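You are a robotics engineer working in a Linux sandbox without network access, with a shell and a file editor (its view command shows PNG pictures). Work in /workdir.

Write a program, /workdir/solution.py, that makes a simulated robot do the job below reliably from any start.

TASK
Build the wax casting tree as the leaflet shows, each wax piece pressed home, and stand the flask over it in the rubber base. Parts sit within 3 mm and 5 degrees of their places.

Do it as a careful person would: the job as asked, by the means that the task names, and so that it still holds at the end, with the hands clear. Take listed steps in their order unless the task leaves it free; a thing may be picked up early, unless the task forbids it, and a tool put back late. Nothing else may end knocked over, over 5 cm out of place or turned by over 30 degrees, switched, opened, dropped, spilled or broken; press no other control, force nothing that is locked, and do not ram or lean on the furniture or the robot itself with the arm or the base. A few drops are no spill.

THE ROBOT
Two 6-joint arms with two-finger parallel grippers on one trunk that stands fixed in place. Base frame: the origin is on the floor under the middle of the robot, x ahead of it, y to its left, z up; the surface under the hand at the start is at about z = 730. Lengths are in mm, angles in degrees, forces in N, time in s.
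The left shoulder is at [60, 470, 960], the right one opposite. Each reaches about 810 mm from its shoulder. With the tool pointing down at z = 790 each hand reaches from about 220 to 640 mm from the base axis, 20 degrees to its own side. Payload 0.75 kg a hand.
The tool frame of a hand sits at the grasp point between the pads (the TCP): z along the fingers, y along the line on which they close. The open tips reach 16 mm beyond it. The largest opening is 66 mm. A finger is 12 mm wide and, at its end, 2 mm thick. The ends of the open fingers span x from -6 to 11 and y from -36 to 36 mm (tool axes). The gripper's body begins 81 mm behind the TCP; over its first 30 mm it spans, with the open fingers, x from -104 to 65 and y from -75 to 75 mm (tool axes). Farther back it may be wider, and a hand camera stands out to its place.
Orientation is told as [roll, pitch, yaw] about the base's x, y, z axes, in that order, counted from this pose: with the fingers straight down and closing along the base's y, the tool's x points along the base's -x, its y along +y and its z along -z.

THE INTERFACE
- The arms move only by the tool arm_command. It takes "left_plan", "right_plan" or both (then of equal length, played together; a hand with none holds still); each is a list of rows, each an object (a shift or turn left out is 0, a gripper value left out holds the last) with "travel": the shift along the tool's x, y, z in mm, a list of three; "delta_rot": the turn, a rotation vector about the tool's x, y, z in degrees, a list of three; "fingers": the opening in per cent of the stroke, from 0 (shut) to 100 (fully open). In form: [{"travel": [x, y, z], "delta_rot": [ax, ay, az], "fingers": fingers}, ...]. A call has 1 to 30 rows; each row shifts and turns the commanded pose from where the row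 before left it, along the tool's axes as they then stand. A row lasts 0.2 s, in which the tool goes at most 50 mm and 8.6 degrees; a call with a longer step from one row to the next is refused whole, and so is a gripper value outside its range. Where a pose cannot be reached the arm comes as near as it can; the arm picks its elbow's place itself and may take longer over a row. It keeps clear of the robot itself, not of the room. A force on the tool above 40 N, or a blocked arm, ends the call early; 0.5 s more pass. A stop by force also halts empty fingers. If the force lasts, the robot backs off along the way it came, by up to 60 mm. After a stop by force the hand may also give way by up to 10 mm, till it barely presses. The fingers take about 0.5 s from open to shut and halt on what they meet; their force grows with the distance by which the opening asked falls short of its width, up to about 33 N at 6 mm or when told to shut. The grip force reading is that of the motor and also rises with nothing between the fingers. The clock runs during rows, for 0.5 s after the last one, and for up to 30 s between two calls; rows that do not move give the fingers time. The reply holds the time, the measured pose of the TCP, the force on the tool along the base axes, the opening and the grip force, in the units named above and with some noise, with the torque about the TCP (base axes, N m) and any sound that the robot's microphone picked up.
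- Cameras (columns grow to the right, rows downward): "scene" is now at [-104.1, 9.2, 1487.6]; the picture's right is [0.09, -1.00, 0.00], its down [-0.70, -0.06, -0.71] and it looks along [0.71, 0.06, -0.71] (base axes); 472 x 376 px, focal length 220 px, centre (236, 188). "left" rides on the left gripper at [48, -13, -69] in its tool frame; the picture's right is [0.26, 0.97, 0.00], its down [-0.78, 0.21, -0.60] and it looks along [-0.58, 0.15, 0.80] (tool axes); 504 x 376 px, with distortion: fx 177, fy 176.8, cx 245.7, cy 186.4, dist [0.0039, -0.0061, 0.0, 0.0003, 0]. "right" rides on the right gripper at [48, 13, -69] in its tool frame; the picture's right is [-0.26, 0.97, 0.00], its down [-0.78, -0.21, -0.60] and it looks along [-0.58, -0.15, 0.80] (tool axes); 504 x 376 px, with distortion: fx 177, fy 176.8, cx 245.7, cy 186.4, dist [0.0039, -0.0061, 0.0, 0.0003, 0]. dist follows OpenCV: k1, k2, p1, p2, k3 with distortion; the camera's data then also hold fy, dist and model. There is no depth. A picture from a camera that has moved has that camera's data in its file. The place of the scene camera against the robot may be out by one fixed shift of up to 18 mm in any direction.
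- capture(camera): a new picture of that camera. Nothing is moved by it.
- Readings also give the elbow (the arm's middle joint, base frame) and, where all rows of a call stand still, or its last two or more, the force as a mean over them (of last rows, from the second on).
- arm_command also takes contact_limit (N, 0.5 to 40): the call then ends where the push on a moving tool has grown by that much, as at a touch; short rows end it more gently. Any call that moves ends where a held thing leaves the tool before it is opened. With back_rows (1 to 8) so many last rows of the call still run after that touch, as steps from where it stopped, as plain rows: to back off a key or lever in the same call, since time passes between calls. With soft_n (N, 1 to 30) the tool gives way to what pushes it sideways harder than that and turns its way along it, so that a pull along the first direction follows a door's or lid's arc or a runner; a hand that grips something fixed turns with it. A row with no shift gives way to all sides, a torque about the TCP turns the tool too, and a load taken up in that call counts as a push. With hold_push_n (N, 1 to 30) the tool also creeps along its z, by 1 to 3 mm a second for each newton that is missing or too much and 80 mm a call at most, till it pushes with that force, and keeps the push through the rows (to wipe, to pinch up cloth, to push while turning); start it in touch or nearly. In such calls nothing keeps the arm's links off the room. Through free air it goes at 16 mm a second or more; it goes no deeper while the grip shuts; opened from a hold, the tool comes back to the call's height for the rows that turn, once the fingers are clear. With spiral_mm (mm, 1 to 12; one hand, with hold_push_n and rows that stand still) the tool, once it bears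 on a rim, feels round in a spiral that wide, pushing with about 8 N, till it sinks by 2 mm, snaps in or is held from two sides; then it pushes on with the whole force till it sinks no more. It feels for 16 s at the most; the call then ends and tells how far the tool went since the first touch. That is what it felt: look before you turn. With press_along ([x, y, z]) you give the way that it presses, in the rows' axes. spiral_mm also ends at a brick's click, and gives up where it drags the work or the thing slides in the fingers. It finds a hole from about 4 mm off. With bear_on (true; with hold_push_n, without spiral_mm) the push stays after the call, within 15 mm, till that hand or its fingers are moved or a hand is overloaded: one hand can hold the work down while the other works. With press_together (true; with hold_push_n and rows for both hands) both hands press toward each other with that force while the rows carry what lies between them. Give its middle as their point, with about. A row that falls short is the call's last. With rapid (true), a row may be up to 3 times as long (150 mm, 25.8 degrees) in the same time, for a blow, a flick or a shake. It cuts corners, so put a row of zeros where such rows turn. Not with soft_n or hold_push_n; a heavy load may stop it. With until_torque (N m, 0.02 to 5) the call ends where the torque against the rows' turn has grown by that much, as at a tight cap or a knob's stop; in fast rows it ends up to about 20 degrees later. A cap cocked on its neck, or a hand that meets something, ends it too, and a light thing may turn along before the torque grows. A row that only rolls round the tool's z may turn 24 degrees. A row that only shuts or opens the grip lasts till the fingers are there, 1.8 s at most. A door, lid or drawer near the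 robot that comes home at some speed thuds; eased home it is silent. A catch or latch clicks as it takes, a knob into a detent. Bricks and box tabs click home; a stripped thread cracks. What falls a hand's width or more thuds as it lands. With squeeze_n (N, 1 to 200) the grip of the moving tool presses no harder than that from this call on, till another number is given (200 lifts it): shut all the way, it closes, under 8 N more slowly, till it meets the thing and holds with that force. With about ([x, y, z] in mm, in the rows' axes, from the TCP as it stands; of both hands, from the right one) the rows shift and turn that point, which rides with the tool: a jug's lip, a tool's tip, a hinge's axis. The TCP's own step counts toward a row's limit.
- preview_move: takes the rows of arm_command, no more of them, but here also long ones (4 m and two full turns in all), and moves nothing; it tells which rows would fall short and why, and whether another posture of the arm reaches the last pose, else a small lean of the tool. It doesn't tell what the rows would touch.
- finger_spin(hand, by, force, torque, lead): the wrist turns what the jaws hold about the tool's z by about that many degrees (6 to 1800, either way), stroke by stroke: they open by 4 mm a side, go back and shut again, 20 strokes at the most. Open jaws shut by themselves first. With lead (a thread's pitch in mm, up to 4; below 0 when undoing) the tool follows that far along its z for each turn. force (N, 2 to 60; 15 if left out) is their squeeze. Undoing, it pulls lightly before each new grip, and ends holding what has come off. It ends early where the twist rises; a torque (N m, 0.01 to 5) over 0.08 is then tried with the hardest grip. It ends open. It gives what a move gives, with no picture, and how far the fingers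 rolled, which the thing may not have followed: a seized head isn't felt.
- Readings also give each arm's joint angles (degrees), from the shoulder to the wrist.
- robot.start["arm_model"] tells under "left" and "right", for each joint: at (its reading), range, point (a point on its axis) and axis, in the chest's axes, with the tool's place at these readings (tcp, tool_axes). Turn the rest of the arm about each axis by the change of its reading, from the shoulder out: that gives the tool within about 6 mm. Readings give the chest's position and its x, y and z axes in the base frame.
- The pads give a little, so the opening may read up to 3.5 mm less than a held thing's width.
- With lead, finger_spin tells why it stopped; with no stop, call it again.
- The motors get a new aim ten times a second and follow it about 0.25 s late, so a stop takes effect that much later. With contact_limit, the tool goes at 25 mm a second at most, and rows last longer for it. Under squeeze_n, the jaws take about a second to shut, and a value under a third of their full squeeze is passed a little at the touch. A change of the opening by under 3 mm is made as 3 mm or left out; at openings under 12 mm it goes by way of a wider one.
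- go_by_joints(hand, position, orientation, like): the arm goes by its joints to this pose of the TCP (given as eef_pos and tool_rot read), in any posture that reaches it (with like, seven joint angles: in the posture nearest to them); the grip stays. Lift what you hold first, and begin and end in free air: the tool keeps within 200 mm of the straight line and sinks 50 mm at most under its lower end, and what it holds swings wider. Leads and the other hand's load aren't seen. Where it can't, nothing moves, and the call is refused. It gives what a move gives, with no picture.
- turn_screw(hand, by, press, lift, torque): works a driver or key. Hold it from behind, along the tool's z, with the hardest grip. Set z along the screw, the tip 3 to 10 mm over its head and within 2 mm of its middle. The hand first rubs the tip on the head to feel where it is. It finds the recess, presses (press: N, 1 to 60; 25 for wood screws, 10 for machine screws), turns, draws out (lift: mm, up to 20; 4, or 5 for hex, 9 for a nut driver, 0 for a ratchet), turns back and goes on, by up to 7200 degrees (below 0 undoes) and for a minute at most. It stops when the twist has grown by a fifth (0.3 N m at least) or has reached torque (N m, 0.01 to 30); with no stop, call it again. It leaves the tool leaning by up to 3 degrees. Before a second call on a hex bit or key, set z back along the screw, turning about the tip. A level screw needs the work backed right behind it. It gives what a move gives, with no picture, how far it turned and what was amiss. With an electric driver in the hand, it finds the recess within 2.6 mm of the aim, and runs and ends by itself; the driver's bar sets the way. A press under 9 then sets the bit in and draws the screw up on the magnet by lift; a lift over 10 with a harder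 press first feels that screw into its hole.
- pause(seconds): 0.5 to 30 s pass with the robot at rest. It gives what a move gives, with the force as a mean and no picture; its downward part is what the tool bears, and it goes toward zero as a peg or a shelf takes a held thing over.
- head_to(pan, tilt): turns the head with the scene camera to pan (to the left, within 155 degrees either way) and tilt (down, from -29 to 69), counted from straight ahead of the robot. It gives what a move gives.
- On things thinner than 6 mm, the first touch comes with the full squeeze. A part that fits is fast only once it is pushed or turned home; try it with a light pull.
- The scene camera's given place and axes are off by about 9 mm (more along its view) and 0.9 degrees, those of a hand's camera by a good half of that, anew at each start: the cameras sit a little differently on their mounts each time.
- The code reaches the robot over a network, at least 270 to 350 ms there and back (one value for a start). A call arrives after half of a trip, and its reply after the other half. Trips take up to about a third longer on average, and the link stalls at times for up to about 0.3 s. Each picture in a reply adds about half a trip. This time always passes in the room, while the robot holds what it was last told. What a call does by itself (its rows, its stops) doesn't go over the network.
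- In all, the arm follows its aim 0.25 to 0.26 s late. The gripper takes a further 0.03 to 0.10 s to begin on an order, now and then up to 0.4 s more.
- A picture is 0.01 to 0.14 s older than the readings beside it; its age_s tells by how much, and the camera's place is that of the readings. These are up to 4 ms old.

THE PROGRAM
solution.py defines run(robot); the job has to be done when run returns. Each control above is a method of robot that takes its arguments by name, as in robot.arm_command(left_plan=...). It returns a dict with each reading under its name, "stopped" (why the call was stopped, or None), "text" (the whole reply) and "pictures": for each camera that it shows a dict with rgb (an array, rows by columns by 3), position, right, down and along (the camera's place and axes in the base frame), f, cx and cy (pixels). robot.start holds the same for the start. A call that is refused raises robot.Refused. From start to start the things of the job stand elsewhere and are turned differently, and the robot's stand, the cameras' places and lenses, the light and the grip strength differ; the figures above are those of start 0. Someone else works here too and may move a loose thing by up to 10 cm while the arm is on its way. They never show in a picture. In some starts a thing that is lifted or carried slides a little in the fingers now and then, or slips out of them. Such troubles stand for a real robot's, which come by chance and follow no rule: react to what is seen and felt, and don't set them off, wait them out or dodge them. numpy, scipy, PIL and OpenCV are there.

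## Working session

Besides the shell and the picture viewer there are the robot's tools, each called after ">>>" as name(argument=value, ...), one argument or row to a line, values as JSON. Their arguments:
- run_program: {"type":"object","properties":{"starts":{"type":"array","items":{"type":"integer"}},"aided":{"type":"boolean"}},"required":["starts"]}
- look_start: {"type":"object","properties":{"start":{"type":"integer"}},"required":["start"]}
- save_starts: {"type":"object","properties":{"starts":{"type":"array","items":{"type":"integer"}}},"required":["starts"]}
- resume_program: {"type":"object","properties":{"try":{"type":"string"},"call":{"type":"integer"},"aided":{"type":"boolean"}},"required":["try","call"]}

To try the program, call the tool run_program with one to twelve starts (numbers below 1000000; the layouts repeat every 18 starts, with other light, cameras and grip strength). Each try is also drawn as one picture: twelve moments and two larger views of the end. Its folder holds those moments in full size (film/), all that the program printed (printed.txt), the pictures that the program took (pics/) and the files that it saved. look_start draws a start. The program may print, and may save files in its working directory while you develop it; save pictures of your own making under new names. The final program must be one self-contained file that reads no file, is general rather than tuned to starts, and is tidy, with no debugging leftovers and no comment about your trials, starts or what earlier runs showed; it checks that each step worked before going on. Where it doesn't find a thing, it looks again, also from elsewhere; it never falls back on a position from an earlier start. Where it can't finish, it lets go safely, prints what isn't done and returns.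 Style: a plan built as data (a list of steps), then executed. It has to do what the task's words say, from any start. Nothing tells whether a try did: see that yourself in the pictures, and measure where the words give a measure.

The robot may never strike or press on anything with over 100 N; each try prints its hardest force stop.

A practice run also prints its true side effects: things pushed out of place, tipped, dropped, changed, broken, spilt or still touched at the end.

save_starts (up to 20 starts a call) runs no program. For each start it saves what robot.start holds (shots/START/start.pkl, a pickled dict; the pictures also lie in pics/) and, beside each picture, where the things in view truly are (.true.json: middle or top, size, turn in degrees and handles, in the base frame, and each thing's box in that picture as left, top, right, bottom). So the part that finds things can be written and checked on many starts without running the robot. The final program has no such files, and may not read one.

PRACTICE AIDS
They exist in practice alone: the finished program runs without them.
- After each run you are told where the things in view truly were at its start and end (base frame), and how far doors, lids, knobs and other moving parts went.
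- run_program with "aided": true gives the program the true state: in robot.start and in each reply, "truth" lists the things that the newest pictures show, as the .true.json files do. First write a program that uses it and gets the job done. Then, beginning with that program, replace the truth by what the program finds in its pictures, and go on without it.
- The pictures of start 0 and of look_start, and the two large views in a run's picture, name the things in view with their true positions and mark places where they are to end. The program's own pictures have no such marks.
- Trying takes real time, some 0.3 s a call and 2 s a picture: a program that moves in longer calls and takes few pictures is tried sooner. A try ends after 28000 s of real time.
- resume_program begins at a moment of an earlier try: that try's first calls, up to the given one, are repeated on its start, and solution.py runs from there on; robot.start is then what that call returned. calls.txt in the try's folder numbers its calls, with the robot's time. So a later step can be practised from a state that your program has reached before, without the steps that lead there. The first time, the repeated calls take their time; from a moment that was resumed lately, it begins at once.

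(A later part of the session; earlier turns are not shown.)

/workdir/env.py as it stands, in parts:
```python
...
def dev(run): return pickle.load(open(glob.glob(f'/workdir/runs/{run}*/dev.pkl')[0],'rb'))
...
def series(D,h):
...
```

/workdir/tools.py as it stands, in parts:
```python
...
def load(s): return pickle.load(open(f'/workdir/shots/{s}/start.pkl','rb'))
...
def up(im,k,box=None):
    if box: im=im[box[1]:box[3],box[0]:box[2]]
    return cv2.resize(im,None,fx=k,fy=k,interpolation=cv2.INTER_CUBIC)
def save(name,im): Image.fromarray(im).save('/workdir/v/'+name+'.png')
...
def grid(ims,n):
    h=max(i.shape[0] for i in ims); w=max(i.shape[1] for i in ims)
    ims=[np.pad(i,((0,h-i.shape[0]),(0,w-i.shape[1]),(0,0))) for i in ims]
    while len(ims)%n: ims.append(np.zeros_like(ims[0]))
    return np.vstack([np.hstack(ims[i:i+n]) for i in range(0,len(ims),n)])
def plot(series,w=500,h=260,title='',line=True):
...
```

```bash
cd /workdir; cat src/e_arm.py src/f_world.py; cat mk.sh dev.py env.py show.py tools.py; cat x1.py
```

```text
# ---------------------------------------------------------------------------------------- arms

JOINTS = [0, 1, 3, 4, 5, 6]
TOOL_DOWN = np.diag([-1.0, 1.0, -1.0])
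FULL_GAP = 66.0


def picture_pose(picture):
    axes = np.c_[picture["right"], picture["down"], picture["along"]]
    return pose(Rotation.from_matrix(axes).as_matrix(), picture["position"])


class Kinematics:
    """A six-joint arm with a spherical wrist, as the robot's own model describes it."""

    def __init__(self, model, chest):
        self.at, self.range = np.array(model["at"])[JOINTS], np.array(model["range"])[JOINTS]
        self.points, self.axes = np.array(model["point"])[JOINTS] + chest, unit(np.array(model["axis"])[JOINTS])
        self.tool = pose(Rotation.from_matrix(np.array(model["tool_axes"]).T).as_matrix(), model["tcp"] + chest)
        self.tool, self.points, self.axes = self.chain(np.zeros(6))
        self.at = np.zeros(6)
        self.shoulder, elbow, wrist = self.points[[1, 2, 4]]
        self.upper, self.fore = elbow - self.shoulder, wrist - elbow
        self.wrist = carry(inverse(self.tool), wrist)
        self.signs = np.sign([self.axes[0, 2], self.axes[3] @ self.fore, self.axes[5] @ self.fore])

    def chain(self, q):
        """The tool's pose and each joint's point and axis."""
        T, points, axes = np.eye(4), [], []
        for point, axis, angle in zip(self.points, self.axes, (q - self.at) * DEG):
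            points.append(carry(T, point))
            axes.append(T[:3, :3] @ axis)
            R = turn(axis * angle)
            T = T @ pose(R, point - R @ point)
        return T @ self.tool, np.array(points), np.array(axes)

    def forward(self, q):
        return self.chain(q)[0]

    def solve(self, poses):
        """Joint angles, elbow up and wrist bent down, for tool poses; NaN where out of reach."""
        poses = np.reshape(poses, (-1, 4, 4))
        x, y, z = (poses[:, :3, :3] @ self.wrist + poses[:, :3, 3] - self.shoulder).T
        a, b, far = np.linalg.norm(self.upper), np.linalg.norm(self.fore), np.sqrt(x * x + y * y + z * z)
        rise, azimuth = np.arctan2(z, np.hypot(x, y)), np.arctan2(y, x)
        upper = rise + np.arccos(np.clip((a * a + far * far - b * b) / (2 * a * far), -1, 1))
        fore = rise - np.arccos(np.clip((b * b + far * far - a * a) / (2 * b * far), -1, 1))
        shoulder = np.arctan2(self.upper[2], self.upper[0]) - upper
        pitch = np.arctan2(self.fore[2], self.fore[0]) - fore
        forearm = Rotation.from_euler("ZY", np.c_[azimuth, pitch])
        wrist = forearm.inv() * Rotation.from_matrix(poses[:, :3, :3] @ self.tool[:3, :3].T)
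        roll, bend, spin_ = wrist.as_euler("ZYZ").T
        q = np.c_[azimuth * self.signs[0], shoulder, pitch - shoulder,
                  roll * self.signs[1], bend, spin_ * self.signs[2]] / DEG
        q[far > a + b - 1] = np.nan
        return q

    def polish(self, q, T, rounds=2):
        """Newton steps that bring joint angles onto a tool pose."""
        for _ in range(rounds):
            now, points, axes = self.chain(q)
            J = np.vstack([np.cross(axes, now[:3, 3] - points).T, 200 * axes.T])
            error = np.r_[T[:3, 3] - now[:3, 3], 200 * Rotation.from_matrix(T[:3, :3] @ now[:3, :3].T).as_rotvec()]
            q = q + J.T @ np.linalg.solve(J @ J.T + 25 * np.eye(6), error) / DEG
        return q


class Joints:
    """The end of an arm's chain: the joint readings, their offsets and their flex under gravity."""

    def __init__(self, belief, kinematics):
        self.belief, self.kinematics = belief, kinematics
        self.q, self.errors = np.zeros(6), np.zeros(10)
        self.slot = belief.add(self, np.r_[np.full(6, 1.3), np.full(4, 0.5)] * DEG)
        self.cache = None, None

    def absorb(self, x):
        self.errors = self.errors + x / DEG

    def effects(self, q):
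        """The change of each joint angle for each error."""
        upper, fore = np.sin(q[1] * DEG), np.sin((q[1] + q[2]) * DEG)
        ahead, (roll, bend) = np.cos((q[1] + q[2]) * DEG), q[3:5] * DEG
        hand = fore * np.cos(bend) + ahead * np.sin(bend) * np.cos(roll)
        loads = [(0.6 * upper + 0.4 * fore + 0.1 * hand), 0.8 * fore + 0.2 * hand,
                 -fore * np.sin(bend) * np.sin(roll), fore * np.cos(bend) * np.cos(roll) + ahead * np.sin(bend)]
        return np.c_[np.eye(6), np.eye(6)[:, 1:5] * loads]

    def offset(self, q):
        return self.effects(q) @ self.errors

    def chain(self, x=None):
        q = self.q + self.effects(self.q) @ (self.errors if x is None else self.errors + x[self.slot] / DEG)
        if not np.array_equal(q, self.cache[0]):
            self.cache = q, self.kinematics.chain(q)
        return self.cache[1]

    def world(self, x=None):
        return self.chain(x)[0]

    def jacobian(self):
        _, points, axes = self.chain()
        J = np.zeros((6, len(self.belief.P)))
        J[:, self.slot] = np.vstack([np.cross(points, axes).T, axes.T]) @ self.effects(self.q)
        return J


# Joint friction: a joint rests up to SLACK on either side of its command plus SAG.
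SAG = np.array([0, 0.7, 0, 0, 0.2, 0])
SLACK = np.array([0.15, 1.3, 0.35, 0.25, 0.3, 0.25])
WANDER = spread(0.5, 0.15)
FINGERS = [finger(side) for side in (-1, 1)]
FINGER_COVERS = [finger(side, grow=0.9) for side in (-1, 1)]
HOUSING = Shape((ROBOT, [box((-27, 27), (-76, 76), (-128, -81)), box((-104, -20), (-23, 23), (-155, -88)),
                         post(0, 0, -235, -128, 32, sides=8)]))
LINK = Shape((ROBOT, [post(0, 0, -20, 320, 32, sides=8)]))


def finger_balls(shape):
    """Balls (x, y, z, radius) that trace the surface of a finger."""
    balls = []
    for part in shape.parts:
        low, high = part.reshape(2, 4, 3)
        for share in np.linspace(0, 1, 10 if part[:, 2].max() > 0 else 2, endpoint=False):
            corners = low + share * (high - low)
            balls += [[*(a + b) / 2, 0] for a, b in itertools.combinations_with_replacement(corners, 2)]
    return np.unique(np.round(balls, 2), axis=0)


FINGER_BALLS = [finger_balls(shape) for shape in FINGERS]
HOUSING_BALLS = np.array([[x, y, z, 14] for x in (-14, 14) for y in range(-64, 65, 16) for z in (-94, -115)]
                         + [[x, y, z, 15] for x in (-91, -68, -40) for y in (-10, 10) for z in (-103, -124, -142)]
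                         + [[0, 0, z, 36] for z in (-150, -175, -200)], float)


class Arm:
    """One arm with its gripper and camera."""

    def __init__(self, robot, name, belief):
        self.robot, self.name, self.belief = robot, name, belief
        start = robot.start
        self.kinematics = Kinematics(start["arm_model"][name], np.array(start["chest position"]))
        self.joints = Joints(belief, self.kinematics)
        self.tool = Frame(belief, self.joints, np.eye(4), WANDER)
        self.fingers = [Body(belief, "finger", shape, self.tool, np.eye(4)) for shape in FINGERS]
        self.covers = [Body(belief, "finger", shape, self.tool, np.eye(4)) for shape in FINGER_COVERS]
        self.links = [Body(belief, "link", LINK, None, np.eye(4)) for _ in range(2)]
        self.housing = Body(belief, "housing", HOUSING, self.tool, np.eye(4))
        self.held = None
        self.read(start)
        self.mount = inverse(self.kinematics.forward(self.q)) @ picture_pose(start["pictures"][name])
        self.camera = Frame(belief, self.tool, self.mount, spread((3, 3, 8), 0.5))
        self.command = self.q.copy()

    @property
    def q(self):
        return self.joints.q

    def read(self, reply):
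        R = Rotation.from_euler("xyz", reply[self.name + "_tool_rot"], degrees=True).as_matrix() @ TOOL_DOWN
        angles = np.array(reply[self.name + "_joint angles"])[JOINTS]
        self.moved_to(self.kinematics.polish(angles, pose(R, reply[self.name + "_eef_pos"])))
        self.gap, self.force = reply[self.name + "_finger_gap"], np.array(reply[self.name + "_force"])
        for side, plain, cover in zip((-1, 1), self.fingers, self.covers):
            plain.T = cover.T = shift(y=side * self.gap / 2)

    def moved_to(self, q):
        """Takes new joint readings; what was learnt of the local error fades with the distance."""
        kept, slot, P = np.exp(-np.linalg.norm(q - self.q) / 60), self.tool.slot, self.belief.P
        P[slot, :] *= kept
        P[:, slot] *= kept
        self.tool.loosen(WANDER * np.sqrt(1 - kept ** 2))
        self.tool.T, self.joints.q = twist(kept * untwist(self.tool.T)), q
        _, points, axes = self.joints.chain()
        for link, a, b in zip(self.links, points[[1, 2]], points[[2, 4]]):
            link.T = pose(np.c_[np.cross(axes[1], unit(b - a)), axes[1], unit(b - a)], a)

    def view(self):
        picture = self.robot.capture(camera=self.name)["pictures"][self.name]
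        self.moved_to(self.kinematics.polish(self.q, picture_pose(picture) @ inverse(self.mount)))
        return View(picture, self.camera)

    def pose_at(self, q):
        return self.kinematics.forward(q + self.joints.offset(q)) @ self.tool.T

    def angles_for(self, poses):
        """The joint readings at which the tool truly stands at these poses; NaN where it cannot."""
        q = self.kinematics.solve(poses @ inverse(self.tool.T)) - self.joints.offset(self.q)
        low, high = np.array([[-120, -60, 21, -150, 12, -168], [120, 67, 150, 150, 120, 168]])
        q[~((q > low) & (q < high)).all(1)] = np.nan
        return q

    def exact(self, T):
        q = self.kinematics.solve(T @ inverse(self.tool.T))[0]
        if np.isnan(q).any():
            raise Trouble(f"the {self.name} arm cannot reach")
        q = self.kinematics.polish(q, T @ inverse(self.tool.T))
        return q - self.joints.offset(q - self.joints.offset(q))

    def balls(self, q, gap):
        """Points and radii that cover the arm; the fingers' points come first."""
        T, points, _ = self.kinematics.chain(q + self.joints.offset(q))
        x, y, z = self.camera.T[:3, 3]
        local = np.vstack([FINGER_BALLS[0] - [0, gap / 2, 0, 0], FINGER_BALLS[1] + [0, gap / 2, 0, 0], HOUSING_BALLS,
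                           [[self.mount[0, 3] + 6, self.mount[1, 3], self.mount[2, 3] - 7, 15], [x, y, z, 4]]])
        links = np.vstack([np.linspace(points[4], points[2], 8), np.linspace(points[2], points[1], 8)[1:5]])
        return (np.vstack([carry(T @ self.tool.T, local[:, :3]), links]),
                np.r_[local[:, 3], np.full(len(links), 38)])

    def send(self, commands, gap=None, **options):
        """Plays joint commands, a row for each; tells whether all of them ran."""
        rows, last = [], self.kinematics.forward(self.command)
        for command in commands:
            goal = self.kinematics.forward(command)
            step = untwist(inverse(last) @ goal)
            count = int(max(np.linalg.norm(step[:3]) / 49, np.linalg.norm(step[3:]) / DEG / 8.4)) + 1
            for left in range(count, 0, -1):
                step = untwist(inverse(last) @ goal) / left
                rows.append({"travel": step[:3].tolist(), "delta_rot": (step[3:] / DEG).tolist()})
                last = last @ twist(step)
        if gap is not None:
            rows[0]["fingers"] = float(np.clip(100 * gap / FULL_GAP, 0, 100))
        for first in range(0, len(rows), 30):
            self.reply = self.robot.arm_command(**{self.name + "_plan": rows[first:first + 30]}, **options)
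            self.read(self.reply)
            if self.reply["stopped"] or "out of reach" in self.reply["text"]:
                self.command = self.q.copy()
                return False
        self.command = np.array(commands[-1])
        return True

    def aims(self, path):
        """The commands under which the joints, for all their friction, follow a path."""
        aims, side = [], np.clip((self.command + SAG - self.q) / SLACK, -1, 1)
        for before, q in zip([self.q, *path], path):
            side = np.clip(side + (q - before) / 0.05, -1, 1)
            aims.append(q - SAG + SLACK * side)
        return aims

    def follow(self, path, gap=None, rest=1, **options):
        aims = self.aims(path)
        return self.send(aims + aims[-1:] * rest, gap, **options)

    def grip(self, gap, rest=3):
        self.send([self.command] * rest, gap)

    def glide(self, a, b, speed=30):
        """A joint path from a to b that starts and ends gently; speed is in mm a row."""
        step = untwist(inverse(self.kinematics.forward(a)) @ self.kinematics.forward(b))
        length = max(np.linalg.norm(step[:3]), 5.5 * np.linalg.norm(step[3:]) / DEG, 4.5 * np.abs(b - a).max())
        share = np.linspace(0, 1, int(1.3 * length / speed) + 3)[1:]
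        return list(a + np.outer(share - 0.6 * np.sin(2 * np.pi * share) / (2 * np.pi), b - a))

    def line(self, A, B, step=5):
        """A joint path along the straight line between two tool poses."""
        count = int(np.linalg.norm(A[:3, 3] - B[:3, 3]) / step) + 1
        return [self.exact(between(A, B, share)) for share in np.linspace(0, 1, count + 1)[1:]]


def lean(azimuth, tilt, roll=0):
    """The tool pointing down, tilted towards an azimuth with its camera beneath, then rolled."""
    return spin(azimuth) @ spin(-tilt, EY) @ pose(TOOL_DOWN) @ spin(roll)


# --------------------------------------------------------------------------------------- world

class World:
    """The robot and what it knows of the things on the table."""

    def __init__(self, robot):
        self.robot, self.belief, self.rng = robot, Belief(), np.random.default_rng(0)
        self.left, self.right = self.arms = [Arm(robot, name, self.belief) for name in ("left", "right")]
        self.things, self.fixtures = [], [self.body("platform", None, np.eye(4))]

    def body(self, name, parent, T, sigma=None):
        return Body(self.belief, name, SHAPES[name], parent, T, sigma)

    def add(self, name, parent, T, sigma):
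        self.things.append(self.body(name, parent, T, sigma))
        return self.things[-1]

    def lay_out(self, T, sigma):
        """Enters the board and all that has a fixed place on it."""
        self.board = self.add("board", None, T, sigma)
        self.base = self.add("base", self.board, np.eye(4), spread((0.6, 0.6, 0.1), (0.1, 0.1, 1)))
        self.fixtures += [self.body(name, self.board, np.eye(4)) for name in ("table", "leaflet")]
        self.pieces = {name: [self.add(name, self.board, shift(x, y, RACK_TOP - PEG), spread(0.2, (0.5, 0.5, 1)))
                              for x, y in holes] for name, holes in RACKS.items()}

    def other(self, arm):
        return self.right if arm is self.left else self.left

    def scene(self, eye=None):
        parts = [part for arm in self.arms for part in arm.covers + [arm.housing] + arm.links * (arm is not eye)]
        return self.things + self.fixtures + parts

    def look(self, arm, needed=()):
        self.view = arm.view()
        return self.view.fit(self.things, self.scene(arm), self.rng, needed)


#!/bin/bash
# usage: mk.sh [experiment.py]  -> solution.py with the dev wrapper ; mk.sh final -> clean
cd /workdir
if [ "$1" = final ]; then cat src/*.py > solution.py; else cat src/*.py $1 dev.py > solution.py; fi
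python3 -c "import ast;ast.parse(open('solution.py').read())" && wc -l solution.py

# ---- development wrapper (never part of the final program)
import pickle as _pk, traceback as _tb, time as _tm
np.set_printoptions(suppress=True,precision=2,linewidth=160)
DEV={'log':[],'fits':[],'note':''}
class _Tap:
    def __init__(s,r): s._r=r;s.start=r.start;s.Refused=r.Refused;DEV['log'].append(('start',{},r.start))
    def __getattr__(s,n):
        def f(**k):
            o=getattr(s._r,n)(**k);DEV['log'].append((n,k,o));DEV['last']=o
            if o.get('truth'): DEV['truth']=o['truth']
            if n=='arm_command':
                ex=[l for l in o['text'].split('\n') if l and not l.startswith(('left_','right_','time','chest','head','right joints allow','left joints allow','stops so'))]
                if ex or o['stopped']: print('  ! call',len(DEV['log'])-1,o['stopped'],ex)
            return o
        return f
_fit=View.fit
def _fit2(s,wanted,scene,rng,needed=()):
    t=_tm.process_time();ok=_fit(s,wanted,scene,rng,needed);t=_tm.process_time()-t
    pts=[]
    for o in s.outlines(wanted,scene):
        P,m,_=s.linearize(o,inverse(s.camera.world())@o.body.world());e,w=s.edges(P,m,o.contrast,1.5);pts.append((o.body.name,P.astype(np.float32),(w*(np.abs(e)<1)).astype(np.float16)))
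    call=max([i for i,l in enumerate(DEV['log']) if any(p['rgb'] is s.rgb for p in l[2].get('pictures',{}).values())],default=-1)
    DEV['fits'].append(dict(call=call,rgb=s.rgb,ok=ok,pts=pts,note=DEV['note'],t=t,sur=getattr(s,'surprise',0),cam=s.camera.world(),sup=[(b.name,round(float(b.support),2),int(b.samples)) for b in wanted if b.samples],poses=[(b.name,b.world()) for b in scene]))
    return ok
View.fit=_fit2
_run=run
def run(robot):
    try: _run(_Tap(robot))
    except Exception: print(_tb.format_exc()[-1500:])
    _pk.dump(DEV,open('dev.pkl','wb'))
import glob,pickle,sys,time
exec(''.join(open(f).read() for f in sorted(glob.glob('/workdir/src/*.py'))))
from tools import up,save,grid,plot,rot,rd
np.set_printoptions(suppress=True,precision=2,linewidth=160)
def dev(run): return pickle.load(open(glob.glob(f'/workdir/runs/{run}*/dev.pkl')[0],'rb'))
def toolpose(r,h): return pose(Rotation.from_euler('xyz',r[h+'_tool_rot'],degrees=True).as_matrix()@TOOL_DOWN,r[h+'_eef_pos'])
def series(D,h):
    S=D['log'][0][2];K=Kinematics(S['arm_model'][h],np.array(S['chest position']));C=toolpose(S,h);out=[]
    for i,(n,k,r) in enumerate(D['log']):
        if n!='arm_command' or h+'_plan' not in k: continue
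        for row in k[h+'_plan']: C=C@twist(np.r_[row['travel'],np.radians(row['delta_rot'])])
        raw=np.array(r[h+'_joint angles'])[JOINTS];q=K.polish(raw,toolpose(r,h));c=K.polish(K.solve(C)[0],C)
        T,P,A=K.chain(q);tau=np.cross(A,T[:3,3]-P)@r[h+'_force']/1000+A@r[h+'_torque']
        if r['stopped']: C=toolpose(r,h)
        out.append(dict(i=i,t=r['time_s'],raw=raw,q=q,c=c,tau=tau,F=np.array(r[h+'_force']),p=T[:3,3]))
    return {k:np.array([o[k] for o in out]) for k in out[0]}
from env import *
def overlay(f,k=1,box=None,names=None,flip=True,gamma=.8):
    im=(255*(f['rgb']/255)**gamma).astype(np.uint8);im=cv2.resize(im,None,fx=k,fy=k,interpolation=cv2.INTER_CUBIC)
    for n,P,w in f['pts']:
        if names is not None and n not in names: continue
        for p,x in zip(P,w): cv2.circle(im,tuple(np.round(((p+.5)*k-.5)*8).astype(int).tolist()),4 if k<2 else 6,(0,255,255) if x>.4 else (255,0,255),-1,cv2.LINE_AA,3)
    if box is not None:
        im=np.pad(im,((600,600),(600,600),(0,0)));b=(np.array(box)*k+600).astype(int);im=im[b[1]:b[3],b[0]:b[2]]
    im=rot(im) if flip and f['rgb'].shape[1]>480 else np.ascontiguousarray(im)
    cv2.putText(im,'%s %s %s'%(f['call'],f['note'],'' if f['ok'] else 'FAIL'),(4,14),0,.45,(255,255,255))
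    return im
def around(f,name,k=3,r=60,**kw):
    P=[p for n,p,w in f['pts'] if n==name];c=max(P,key=len).mean(0) if P else np.array([246,215])
    return overlay(f,k,np.r_[c-r,c+r].round(),**kw)
def summary(f): return '%s %s ok=%d t=%.2f sur=%.0f '%(f['call'],f['note'],f['ok'],f['t'],f['sur'])+' '.join('%s:%.2f/%d'%s for s in f['sup'])
import pickle, json, numpy as np, cv2
from PIL import Image
def load(s): return pickle.load(open(f'/workdir/shots/{s}/start.pkl','rb'))
def truth(s):
    return json.load(open(f'/workdir/shots/{s}/pics/000_scene.true.json'))['things']
def up(im,k,box=None):
    if box: im=im[box[1]:box[3],box[0]:box[2]]
    return cv2.resize(im,None,fx=k,fy=k,interpolation=cv2.INTER_CUBIC)
def save(name,im): Image.fromarray(im).save('/workdir/v/'+name+'.png')
def rot(im): return np.ascontiguousarray(im[::-1,::-1])
def rd(p): return np.array(Image.open(p).convert('RGB'))
def grid(ims,n):
    h=max(i.shape[0] for i in ims); w=max(i.shape[1] for i in ims)
    ims=[np.pad(i,((0,h-i.shape[0]),(0,w-i.shape[1]),(0,0))) for i in ims]
    while len(ims)%n: ims.append(np.zeros_like(ims[0]))
    return np.vstack([np.hstack(ims[i:i+n]) for i in range(0,len(ims),n)])
def plot(series,w=500,h=260,title='',line=True):
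    im=np.full((h,w,3),255,np.uint8)
    X=np.concatenate([s[0] for s in series]);Y=np.concatenate([s[1] for s in series])
    x0,x1,y0,y1=X.min(),X.max()+1e-9,Y.min(),Y.max()+1e-9
    f=lambda x,y:(int(45+(x-x0)/(x1-x0)*(w-55)),int(h-20-(y-y0)/(y1-y0)*(h-40)))
    for y in np.linspace(y0,y1,5):
        cv2.line(im,f(x0,y),f(x1,y),(225,225,225));cv2.putText(im,'%.2f'%y,(0,f(x0,y)[1]),0,.38,(0,0,0))
    for x in np.linspace(x0,x1,5): cv2.putText(im,'%.1f'%x,(f(x,y0)[0]-15,h-5),0,.38,(0,0,0))
    for s,c in zip(series,[(220,0,0),(0,0,220),(0,150,0),(200,0,200),(0,160,160),(160,120,0)]*5):
        P=[f(x,y) for x,y in zip(*s)]
        for p in P: cv2.circle(im,p,2,c,-1)
        if line:
            for a,b in zip(P,P[1:]): cv2.line(im,a,b,c)
    cv2.putText(im,title,(50,12),0,.45,(0,0,0))
    return im
def run(robot):
    B=Belief();L=Arm(robot,'left',B)
    T=shift(470,60,900)@lean(-90,45);q=L.exact(T)
    L.follow(L.glide(L.q,q),gap=5)
    c=L.command.copy()
    for i in range(25): robot.pause(seconds=.5)
    for i in range(25): L.send([c])
    for i in range(25): L.send([c+[.02*(-1)**i,0,0,0,0,0]])
    for i in range(20): L.send([c+[.5,0,0,0,0,0],c])
    for i in range(20): robot.pause(seconds=.5)
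```

```bash
cd /workdir; cat t10.py; cat t9.py | head -80; ls runs; ls runs/008*; ls start0/pics; cat shots/12/pics/000_scene.true.json | head -c 3000
```

```text
from show import *
run=None;exec(open('dev.py').read())
Lg=pickle.load(open('runs/008_start%s/log.pkl'%sys.argv[1],'rb'))
class Fake:
    start=Lg[0][2]
    def capture(s,camera): return s.r
rb=Fake();W=World(rb)
W.lay_out(shift(480,-20,739),spread((12,12,1),(.1,.1,1)))
for n,p,y in(('red',(333,-1),-168),('green',(451,-351),-56)):
    W.add(n,W.board,shift(p[0]-470+3,p[1]+30-2,0)@spin(y+4),spread((4,4,.1),(.3,.3,5)))
for a in W.arms:
    View(rb.start['pictures'][a.name],a.camera).fit(a.fingers,a.fingers,W.rng);print(summary(DEV['fits'][-1]),a.camera.T[:3,3])
i=0;VS=[]
for e in Lg:
    if e[0].startswith('move'):
        for a in W.arms: a.read(e[2])
    elif e[0].startswith('pic'):
        rb.r=e[2];a=W.left if 'left' in e[2]['pictures'] else W.right;DEV['note']=str(i);W.look(a);print('%d:%.0f'%(i,DEV['fits'][-1]['sur']),end=' ');i+=1
        if i>50: break
for a in W.arms: print(a.joints.errors,a.camera.T[:3,3],untwist(inverse(a.mount)@a.camera.T)[3:]/DEG)
for b in W.things[:3]+W.things[-2:]: print(b.name,b.position,(untwist(b.world())[3:]/DEG))
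pickle.dump(DEV['fits'],open('fits%s.pkl'%sys.argv[1],'wb'))
save('a',grid([overlay(DEV['fits'][i]) for i in (0,2,3,5,9,16,30,31,44)],3))
from tools import *; from kit0 import *; from ba import *
V=views('008_start30')
def collar(d): return [(post(0,0,9,d['cz'],d['c0'],d['c1'],n=14),'y')]
def ring(d):
    n=20
    return collar(d)+[(np.array([[s*w,r*np.cos(t),d['zc']+r*np.sin(t)] for r,w in((d['ri'],d['wi']),((d['ri']+d['ro'])/2,d['wm']),(d['ro'],d['wo'])) for s in(-1,1) for t in(2*np.pi*i/n,2*np.pi*(i+1)/n)]),'y') for i in range(n)]
def plate(Z):
    def f(d):
        S=[[[s*d['t'],k*d['w%d'%i],z+(d['dz'] if i==len(Z)-1 else 0)] for s in(-1,1) for k in(-1,1)] for i,z in enumerate(Z)]
        return collar(d)+[(np.array(a+b,float),'y') for a,b in zip(S,S[1:])]
    return f
ZL=(13,16,20,25,30,35,39,42);ZF=(13,18,24,30,35,38,40)
C=dict(cz=13,c0=3.5,c1=2)
ims=[]
for make,idx,c,D in [(ring,range(12,17),[360,260,744],dict(C,zc=25,ri=9,ro=11,wi=2.2,wm=2.6,wo=1.8)),(plate(ZL),range(17,21),[450,260,744],dict(C,t=1.3,dz=0,**{'w%d'%i:w for i,w in enumerate((1.5,4,7,8.5,7.8,5.5,2.8,.3))})),(plate(ZF),range(21,26),[540,160,744],dict(C,t=1.3,dz=0,**{'w%d'%i:w for i,w in enumerate((1.5,2.7,5,8.3,11,7.5,2))}))]:
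    W=[V[i] for i in idx];sh=Shape(make(D));kt=Shape(kit1(D1))
    for v in W:
        v.block=fingermask(V[1:28:2]) 
        K=inv(v.T)@pose(p=[470,-30,739]);K=refine(v,kt,K,Ls=(14,14,10,10,7,5,3,3,2,2))
        T=K@pose(p=np.array(c)-[470,-30,739])
        v.M=refine(v,sh,T,Ls=(5,4,3,3,2,2),prior=(2,.01),crease=False,gap=1.2);print((inv(T)@v.M)[:3,3].round(1),end=' ')
    for L in(3,2,2): sh=bundle(W,make,D,[k for k in D if k not in('zc','w3')],L=L,crease=False,gap=1.2,damp=3)
    for v in (W+W[:1])[:5]:
        X=samples(v,sh,v.M,1.5,False)[0];P=v.px(app(v.M,X));c0=P.mean(0)
        ims.append(draw(v,[(P,(0,0,255))],4,np.r_[c0-40,c0+40]));print(round(v.rms,2),round(v.frac,2),end=' | ')
save('a',grid(ims,5))
002_start1
003_start0
004_start15
005_start15
005_start3
006_start14
007_start14
007_start32
007_start50
008_start12
008_start30
009_start12
010_start12
runs/008_start12:
calls.txt
film
film.png
log.pkl
pics
printed.txt
solution.py

runs/008_start30:
calls.txt
film
film.png
log.pkl
pics
printed.txt
solution.py
000_left.json
000_left.png
000_right.json
000_right.png
000_scene.json
000_scene.png
{"time_s": 0.0, "things": [{"name": "steel casting flask", "centre": [464.0, -207.0, 809.0], "size": [89.0, 89.0, 140.0], "yaw": 14.0, "tilt": 0, "foot_top_z": [739.0, 879.0], "box": [250, 120, 276, 162]}, {"name": "red wax tier", "centre": [333.0, -1.0, 762.0], "size": [64.0, 64.0, 46.0], "yaw": -168.0, "tilt": 0, "foot_top_z": [739.0, 784.0], "box": [206, 174, 223, 189]}, {"name": "green wax tier", "centre": [451.0, -351.0, 766.0], "size": [46.0, 46.0, 54.0], "yaw": -56.0, "tilt": 0, "foot_top_z": [739.0, 792.0], "box": [288, 140, 304, 153]}, {"name": "beeswax ring", "centre": [360.0, 260.0, 762.0], "size": [22.0, 7.0, 36.0], "yaw": -90.0, "tilt": 0, "foot_top_z": [744.0, 780.0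]}, {"name": "beeswax ring", "centre": [360.0, 210.0, 762.0], "size": [22.0, 7.0, 36.0], "yaw": -90.0, "tilt": 0, "foot_top_z": [744.0, 780.0]}, {"name": "beeswax ring", "centre": [360.0, 160.0, 762.0], "size": [22.0, 7.0, 36.0], "yaw": -90.0, "tilt": 0, "foot_top_z": [744.0, 780.0]}, {"name": "beeswax ring", "centre": [360.0, 110.0, 762.0], "size": [22.0, 7.0, 36.0], "yaw": -90.0, "tilt": 0, "foot_top_z": [744.0, 780.0]}, {"name": "beeswax leaf", "centre": [450.0, 260.0, 765.0], "size": [17.0, 7.0, 42.0], "yaw": -90.0, "tilt": 0, "foot_top_z": [744.0, 786.0]}, {"name": "beeswax leaf", "centre": [450.0, 210.0, 765.0], "size": [17.0, 7.0, 42.0], "yaw": -90.0, "tilt": 0, "foot_top_z": [744.0, 786.0]}, {"name": "beeswax leaf", "centre": [450.0, 160.0, 765.0], "size": [17.0, 7.0, 42.0], "yaw": -90.0, "tilt": 0, "foot_top_z": [744.0, 786.0]}, {"name": "beeswax leaf", "centre": [450.0, 110.0, 765.0], "size": [17.0, 7.0, 42.0], "yaw": -90.0, "tilt": 0, "foot_top_z": [744.0, 786.0]}, {"name": "rubber sprue base", "centre": [470.0, -30.0, 750.0], "size": [104.0, 104.0, 22.0], "yaw": -90.0, "tilt": 0, "foot_top_z": [739.0, 761.0], "box": [206, 145, 231, 166]}, {"name": "casting kit board", "centre": [450.0, -30.0, 741.0], "size": [660.0, 320.0, 23.0], "yaw": -90.0, "tilt": 0, "foot_top_z": [730.0, 753.0], "box": [134, 127, 308, 205]}, {"name": "striped cloth", "centre": [465.0, 463.0, 757.0], "corners": [[529.0, 541.0, 736.0], [338.0, 482.0, 742.0], [375.0, 345.0, 730.0], [596.0, 454.0, 739.0]], "top_z": 797.0, "own_corners": [[564.0, 511.0, 748.0], [596.0, 466.0, 744.0], [375.0, 345.0, 730.0], [369.0, 514.0, 730.0]], "lies_open": 0.29, "box": [72, 147, 125, 199]}]}
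```

View /workdir/start0/pics/000_scene.png

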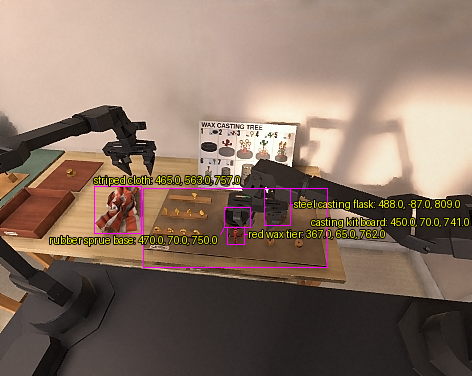

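```bash
cd /workdir; python3 - <<'E'
import json,glob
for s in range(18):
    th={}
    for f in glob.glob(f'shots/{s}/pics/*.true.json'):
        for t in json.load(open(f))['things']: th[t['name']]=t
    b=th.get('rubber sprue base',{}).get('centre')
    if b is None: b=[th['casting kit board']['centre'][0]+20,th['casting kit board']['centre'][1],0]
    o=f'{s} base {b[:2]} '
    for n in('red wax tier','green wax tier','steel casting flask'):
        if n in th:
            t=th[n];o+=f"| {n[:5]} {[t['centre'][0]-b[0],t['centre'][1]-b[1],t['centre'][2]]} y{t['yaw']} t{t['tilt']} "
    print(o, [k for k in th if k not in('red wax tier','green wax tier','steel casting flask','rubber sprue base','casting kit board','beeswax ring','beeswax leaf')])
E
python3 -c "
from tools import *
ims=[up(load(s)['pictures']['scene']['rgb'],2,(90,90,390,290)) for s in (1,3,4,6,11,13)]
save('a',grid(ims,3))"
```

```text
0 base [470.0, 70.0] | red w [-103.0, -5.0, 762.0] y-173.0 t0 | green [96.0, -51.0, 766.0] y56.0 t0 | steel [18.0, -157.0, 809.0] y91.0 t0  ['beeswax fan', 'striped cloth']
1 base [420.0, -80.0] | red w [-130.0, -103.0, 760.0] y120.0 t28 | green [-51.0, -270.0, 766.0] y89.0 t0 | steel [42.0, -158.0, 809.0] y41.0 t0  ['beeswax fan', 'striped cloth', 'casting tree leaflet']
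2 base [420.0, -30.0] | red w [-111.0, -51.0, 762.0] y108.0 t0 | steel [-4.0, -199.0, 809.0] y153.0 t0  ['beeswax fan', 'striped cloth']
3 base [420.0, -80.0] | red w [-70.0, -114.0, 762.0] y-6.0 t0 | green [-80.0, -356.0, 748.0] y102.0 t54 | steel [74.0, -167.0, 809.0] y-80.0 t0  ['beeswax fan', 'striped cloth', 'casting tree leaflet']
4 base [520.0, -180.0] | red w [46.0, -295.0, 762.0] y86.0 t0 | green [50.0, -144.0, 766.0] y179.0 t0 | steel [-174.0, 9.0, 809.0] y38.0 t0  ['beeswax fan', 'casting tree leaflet', 'striped cloth']
5 base [470.0, 70.0] | red w [-80.0, -260.0, 759.0] y90.0 t38 | green [-172.0, -56.0, 766.0] y86.0 t0 | steel [11.0, -299.0, 809.0] y105.0 t0  ['beeswax fan', 'striped cloth']
6 base [570.0, 20.0] | red w [31.0, -131.0, 762.0] y17.0 t0 | green [-128.0, 48.0, 766.0] y78.0 t0 | steel [39.0, -280.0, 809.0] y-171.0 t0  ['beeswax fan', 'striped cloth']
7 base [570.0, -30.0] | red w [-174.0, -216.0, 762.0] y-170.0 t0 | green [-162.0, 15.0, 766.0] y-52.0 t0 | steel [-3.0, -260.0, 809.0] y-180.0 t0  ['beeswax fan']
8 base [470.0, -30.0] | red w [-156.0, -174.0, 762.0] y-125.0 t0 | green [-173.0, -10.0, 766.0] y145.0 t0 | steel [9.0, -221.0, 809.0] y-164.0 t0  ['beeswax fan', 'striped cloth', 'casting tree leaflet']
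9 base [470.0, -80.0] | red w [-161.0, -273.0, 762.0] y-53.0 t0 | green [-156.0, -28.0, 766.0] y178.0 t0 | steel [-5.0, -239.0, 809.0] y60.0 t0  ['beeswax fan', 'striped cloth', 'casting tree leaflet']
10 base [470.0, 20.0] | red w [-202.0, -150.0, 750.0] y38.0 t38 | green [-109.0, 14.0, 766.0] y130.0 t0 | steel [30.0, -285.0, 809.0] y118.0 t0  ['beeswax fan', 'striped cloth', 'casting tree leaflet']
11 base [520.0, -130.0] | red w [-46.0, -290.0, 762.0] y52.0 t0 | green [61.0, -235.0, 766.0] y-1.0 t0 | steel [-158.0, 19.0, 809.0] y10.0 t0  ['beeswax fan', 'striped cloth']
12 base [470.0, -30.0] | red w [-137.0, 29.0, 762.0] y-168.0 t0 | green [-19.0, -321.0, 766.0] y-56.0 t0 | steel [-6.0, -177.0, 809.0] y14.0 t0  ['striped cloth']
13 base [420.0, 20.0] | red w [-120.0, -277.0, 760.0] y146.0 t28 | green [40.0, -308.0, 766.0] y161.0 t0 | steel [31.0, -133.0, 809.0] y161.0 t0  ['beeswax fan', 'striped cloth', 'casting tree leaflet']
14 base [420.0, -30.0] | red w [-121.0, -203.0, 762.0] y-68.0 t0 | green [-116.0, -11.0, 766.0] y33.0 t0 | steel [69.0, -280.0, 809.0] y134.0 t0  ['beeswax fan', 'casting tree leaflet', 'striped cloth']
15 base [470.0, -130.0] | red w [-29.0, -240.0, 762.0] y153.0 t0 | green [107.0, -80.0, 766.0] y137.0 t0 | steel [-133.0, -20.0, 809.0] y-25.0 t0  ['beeswax fan', 'striped cloth', 'casting tree leaflet']
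16 base [470.0, -80.0] | red w [102.0, 37.0, 762.0] y-169.0 t0 | green [-136.0, -284.0, 766.0] y-116.0 t0 | steel [-11.0, -285.0, 809.0] y127.0 t0  ['beeswax fan', 'casting tree leaflet', 'striped cloth']
17 base [470.0, 20.0] | red w [-127.0, -351.0, 750.0] y-129.0 t38 | green [-85.0, -199.0, 766.0] y-81.0 t0 | steel [13.0, -303.0, 809.0] y135.0 t0  ['beeswax fan', 'striped cloth']
```

View /workdir/v/a.png

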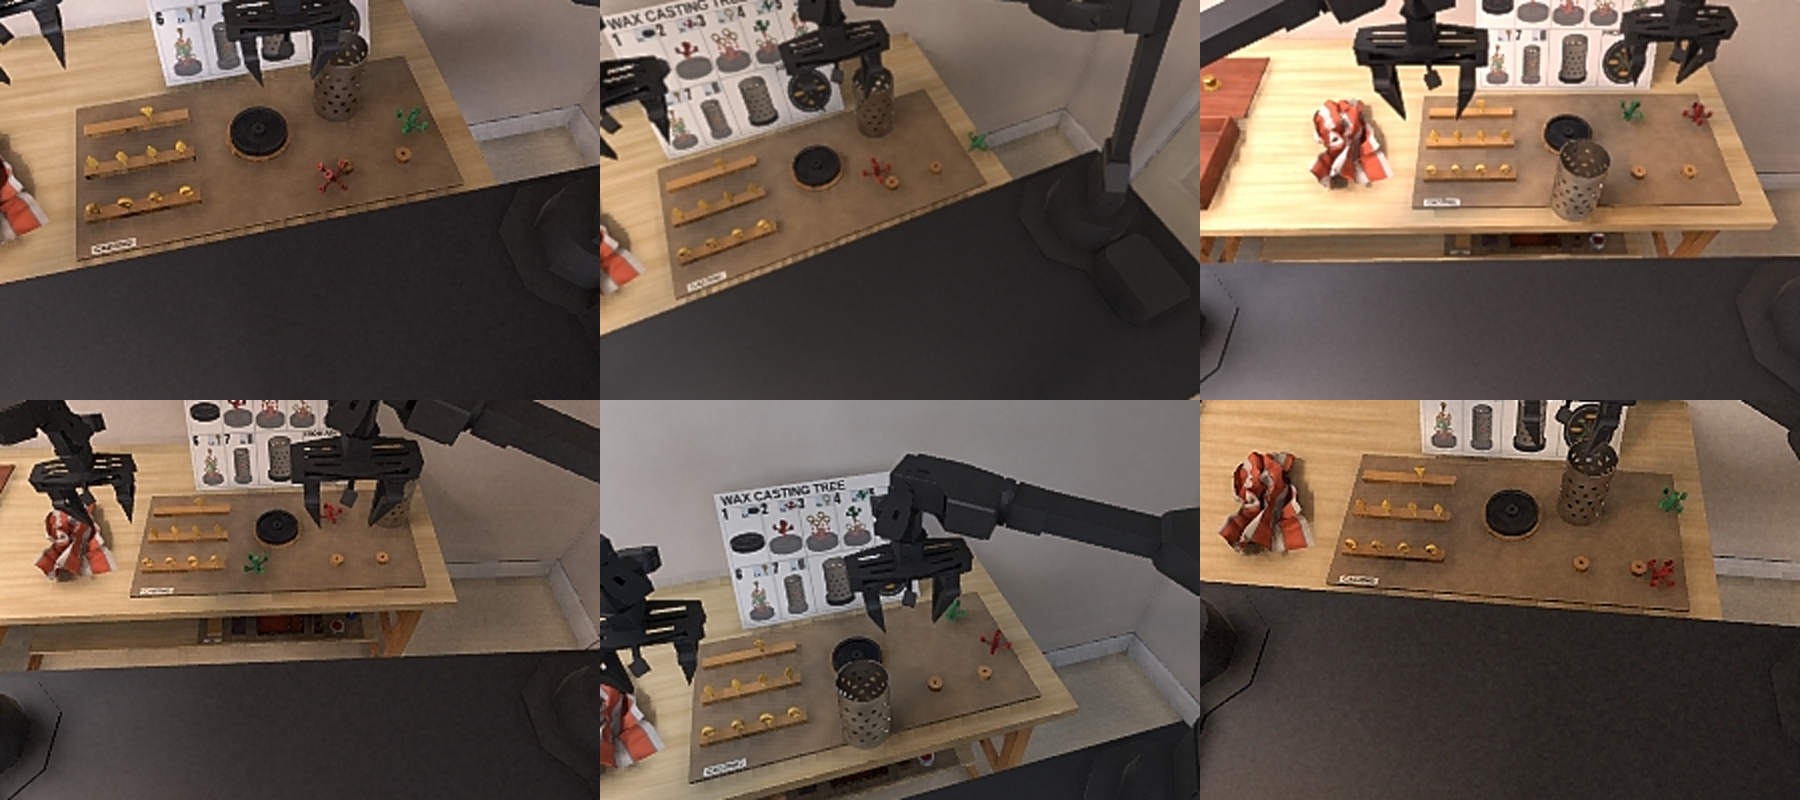

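```bash
cd /workdir; export OMP_NUM_THREADS=1 OPENBLAS_NUM_THREADS=1; cat > t12.py <<'E'
from env import *
ims=[]
D=dev('009');s=series(D,'left');D2=dev('010');s2=series(D2,'left')
print(len(s['t']),len(s2['t']))
for j in range(6):
    d=s['c'][:,j]-s['q'][:,j];d2=s2['c'][:,j]-s2['q'][:,j]
    k=np.polyfit(d,s['tau'][:,j],1);print(j,k,np.std(np.polyval(k,d)-s['tau'][:,j]))
    ims.append(plot([(d,s['tau'][:,j]),(d2,s2['tau'][:,j])],title='joint %d tau vs cmd-q'%j,line=False))
save('a',grid(ims,3))
print(D2['log'][-1][2]['text'])
E
python3 t12.py
```

```text
73 71
0 [-0.06  0.48] 0.8403611823361332
1 [-0.53 -0.76] 0.8676872438236466
2 [-2.99  1.74] 1.5489789805861276
3 [-0.08  0.03] 0.3162138771978533
4 [-1.06  0.66] 1.0677506903320608
5 [-0.07 -0.05] 0.057458108058854866
time_s: 151.2
left_eef_pos: [472.3, 59.2, 892.6]
left_tool_rot: [-0.1, -44.7, -89.9]
left_force: [-0.1, -0.4, 0.0]
left_mean force: [-0.04, -0.01, 0.37]
left_torque: [0.01, -0.04, 0.03]
left_finger_gap: 4.1
left_grasp_force: 0.0
left_joint angles: [33.3, 35.9, 0.0, 80.4, 51.6, 48.6, -87.1]
left_elbow: [248.0, 346.9, 1168.0]
right_eef_pos: [284.4, -56.9, 1033.7]
right_tool_rot: [-0.6, 0.2, 0.1]
right_force: [0.1, -0.2, 0.1]
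right_mean force: [-0.11, -0.25, -0.11]
right_torque: [0.0, -0.02, 0.0]
right_finger_gap: 66.1
right_grasp_force: 0.0
right_joint angles: [61.5, 23.2, 0.0, 62.7, 0.0, 94.7, 61.4]
right_elbow: [143.1, -318.0, 1212.0]
chest position: [-0.1, 0.0, 960.1]
chest axes: [[1.0, 0.0, 0.0], [0.0, 1.0, 0.0], [0.0, 0.0, 1.0]]
head pan, tilt: [-8.3, 57.8]
```

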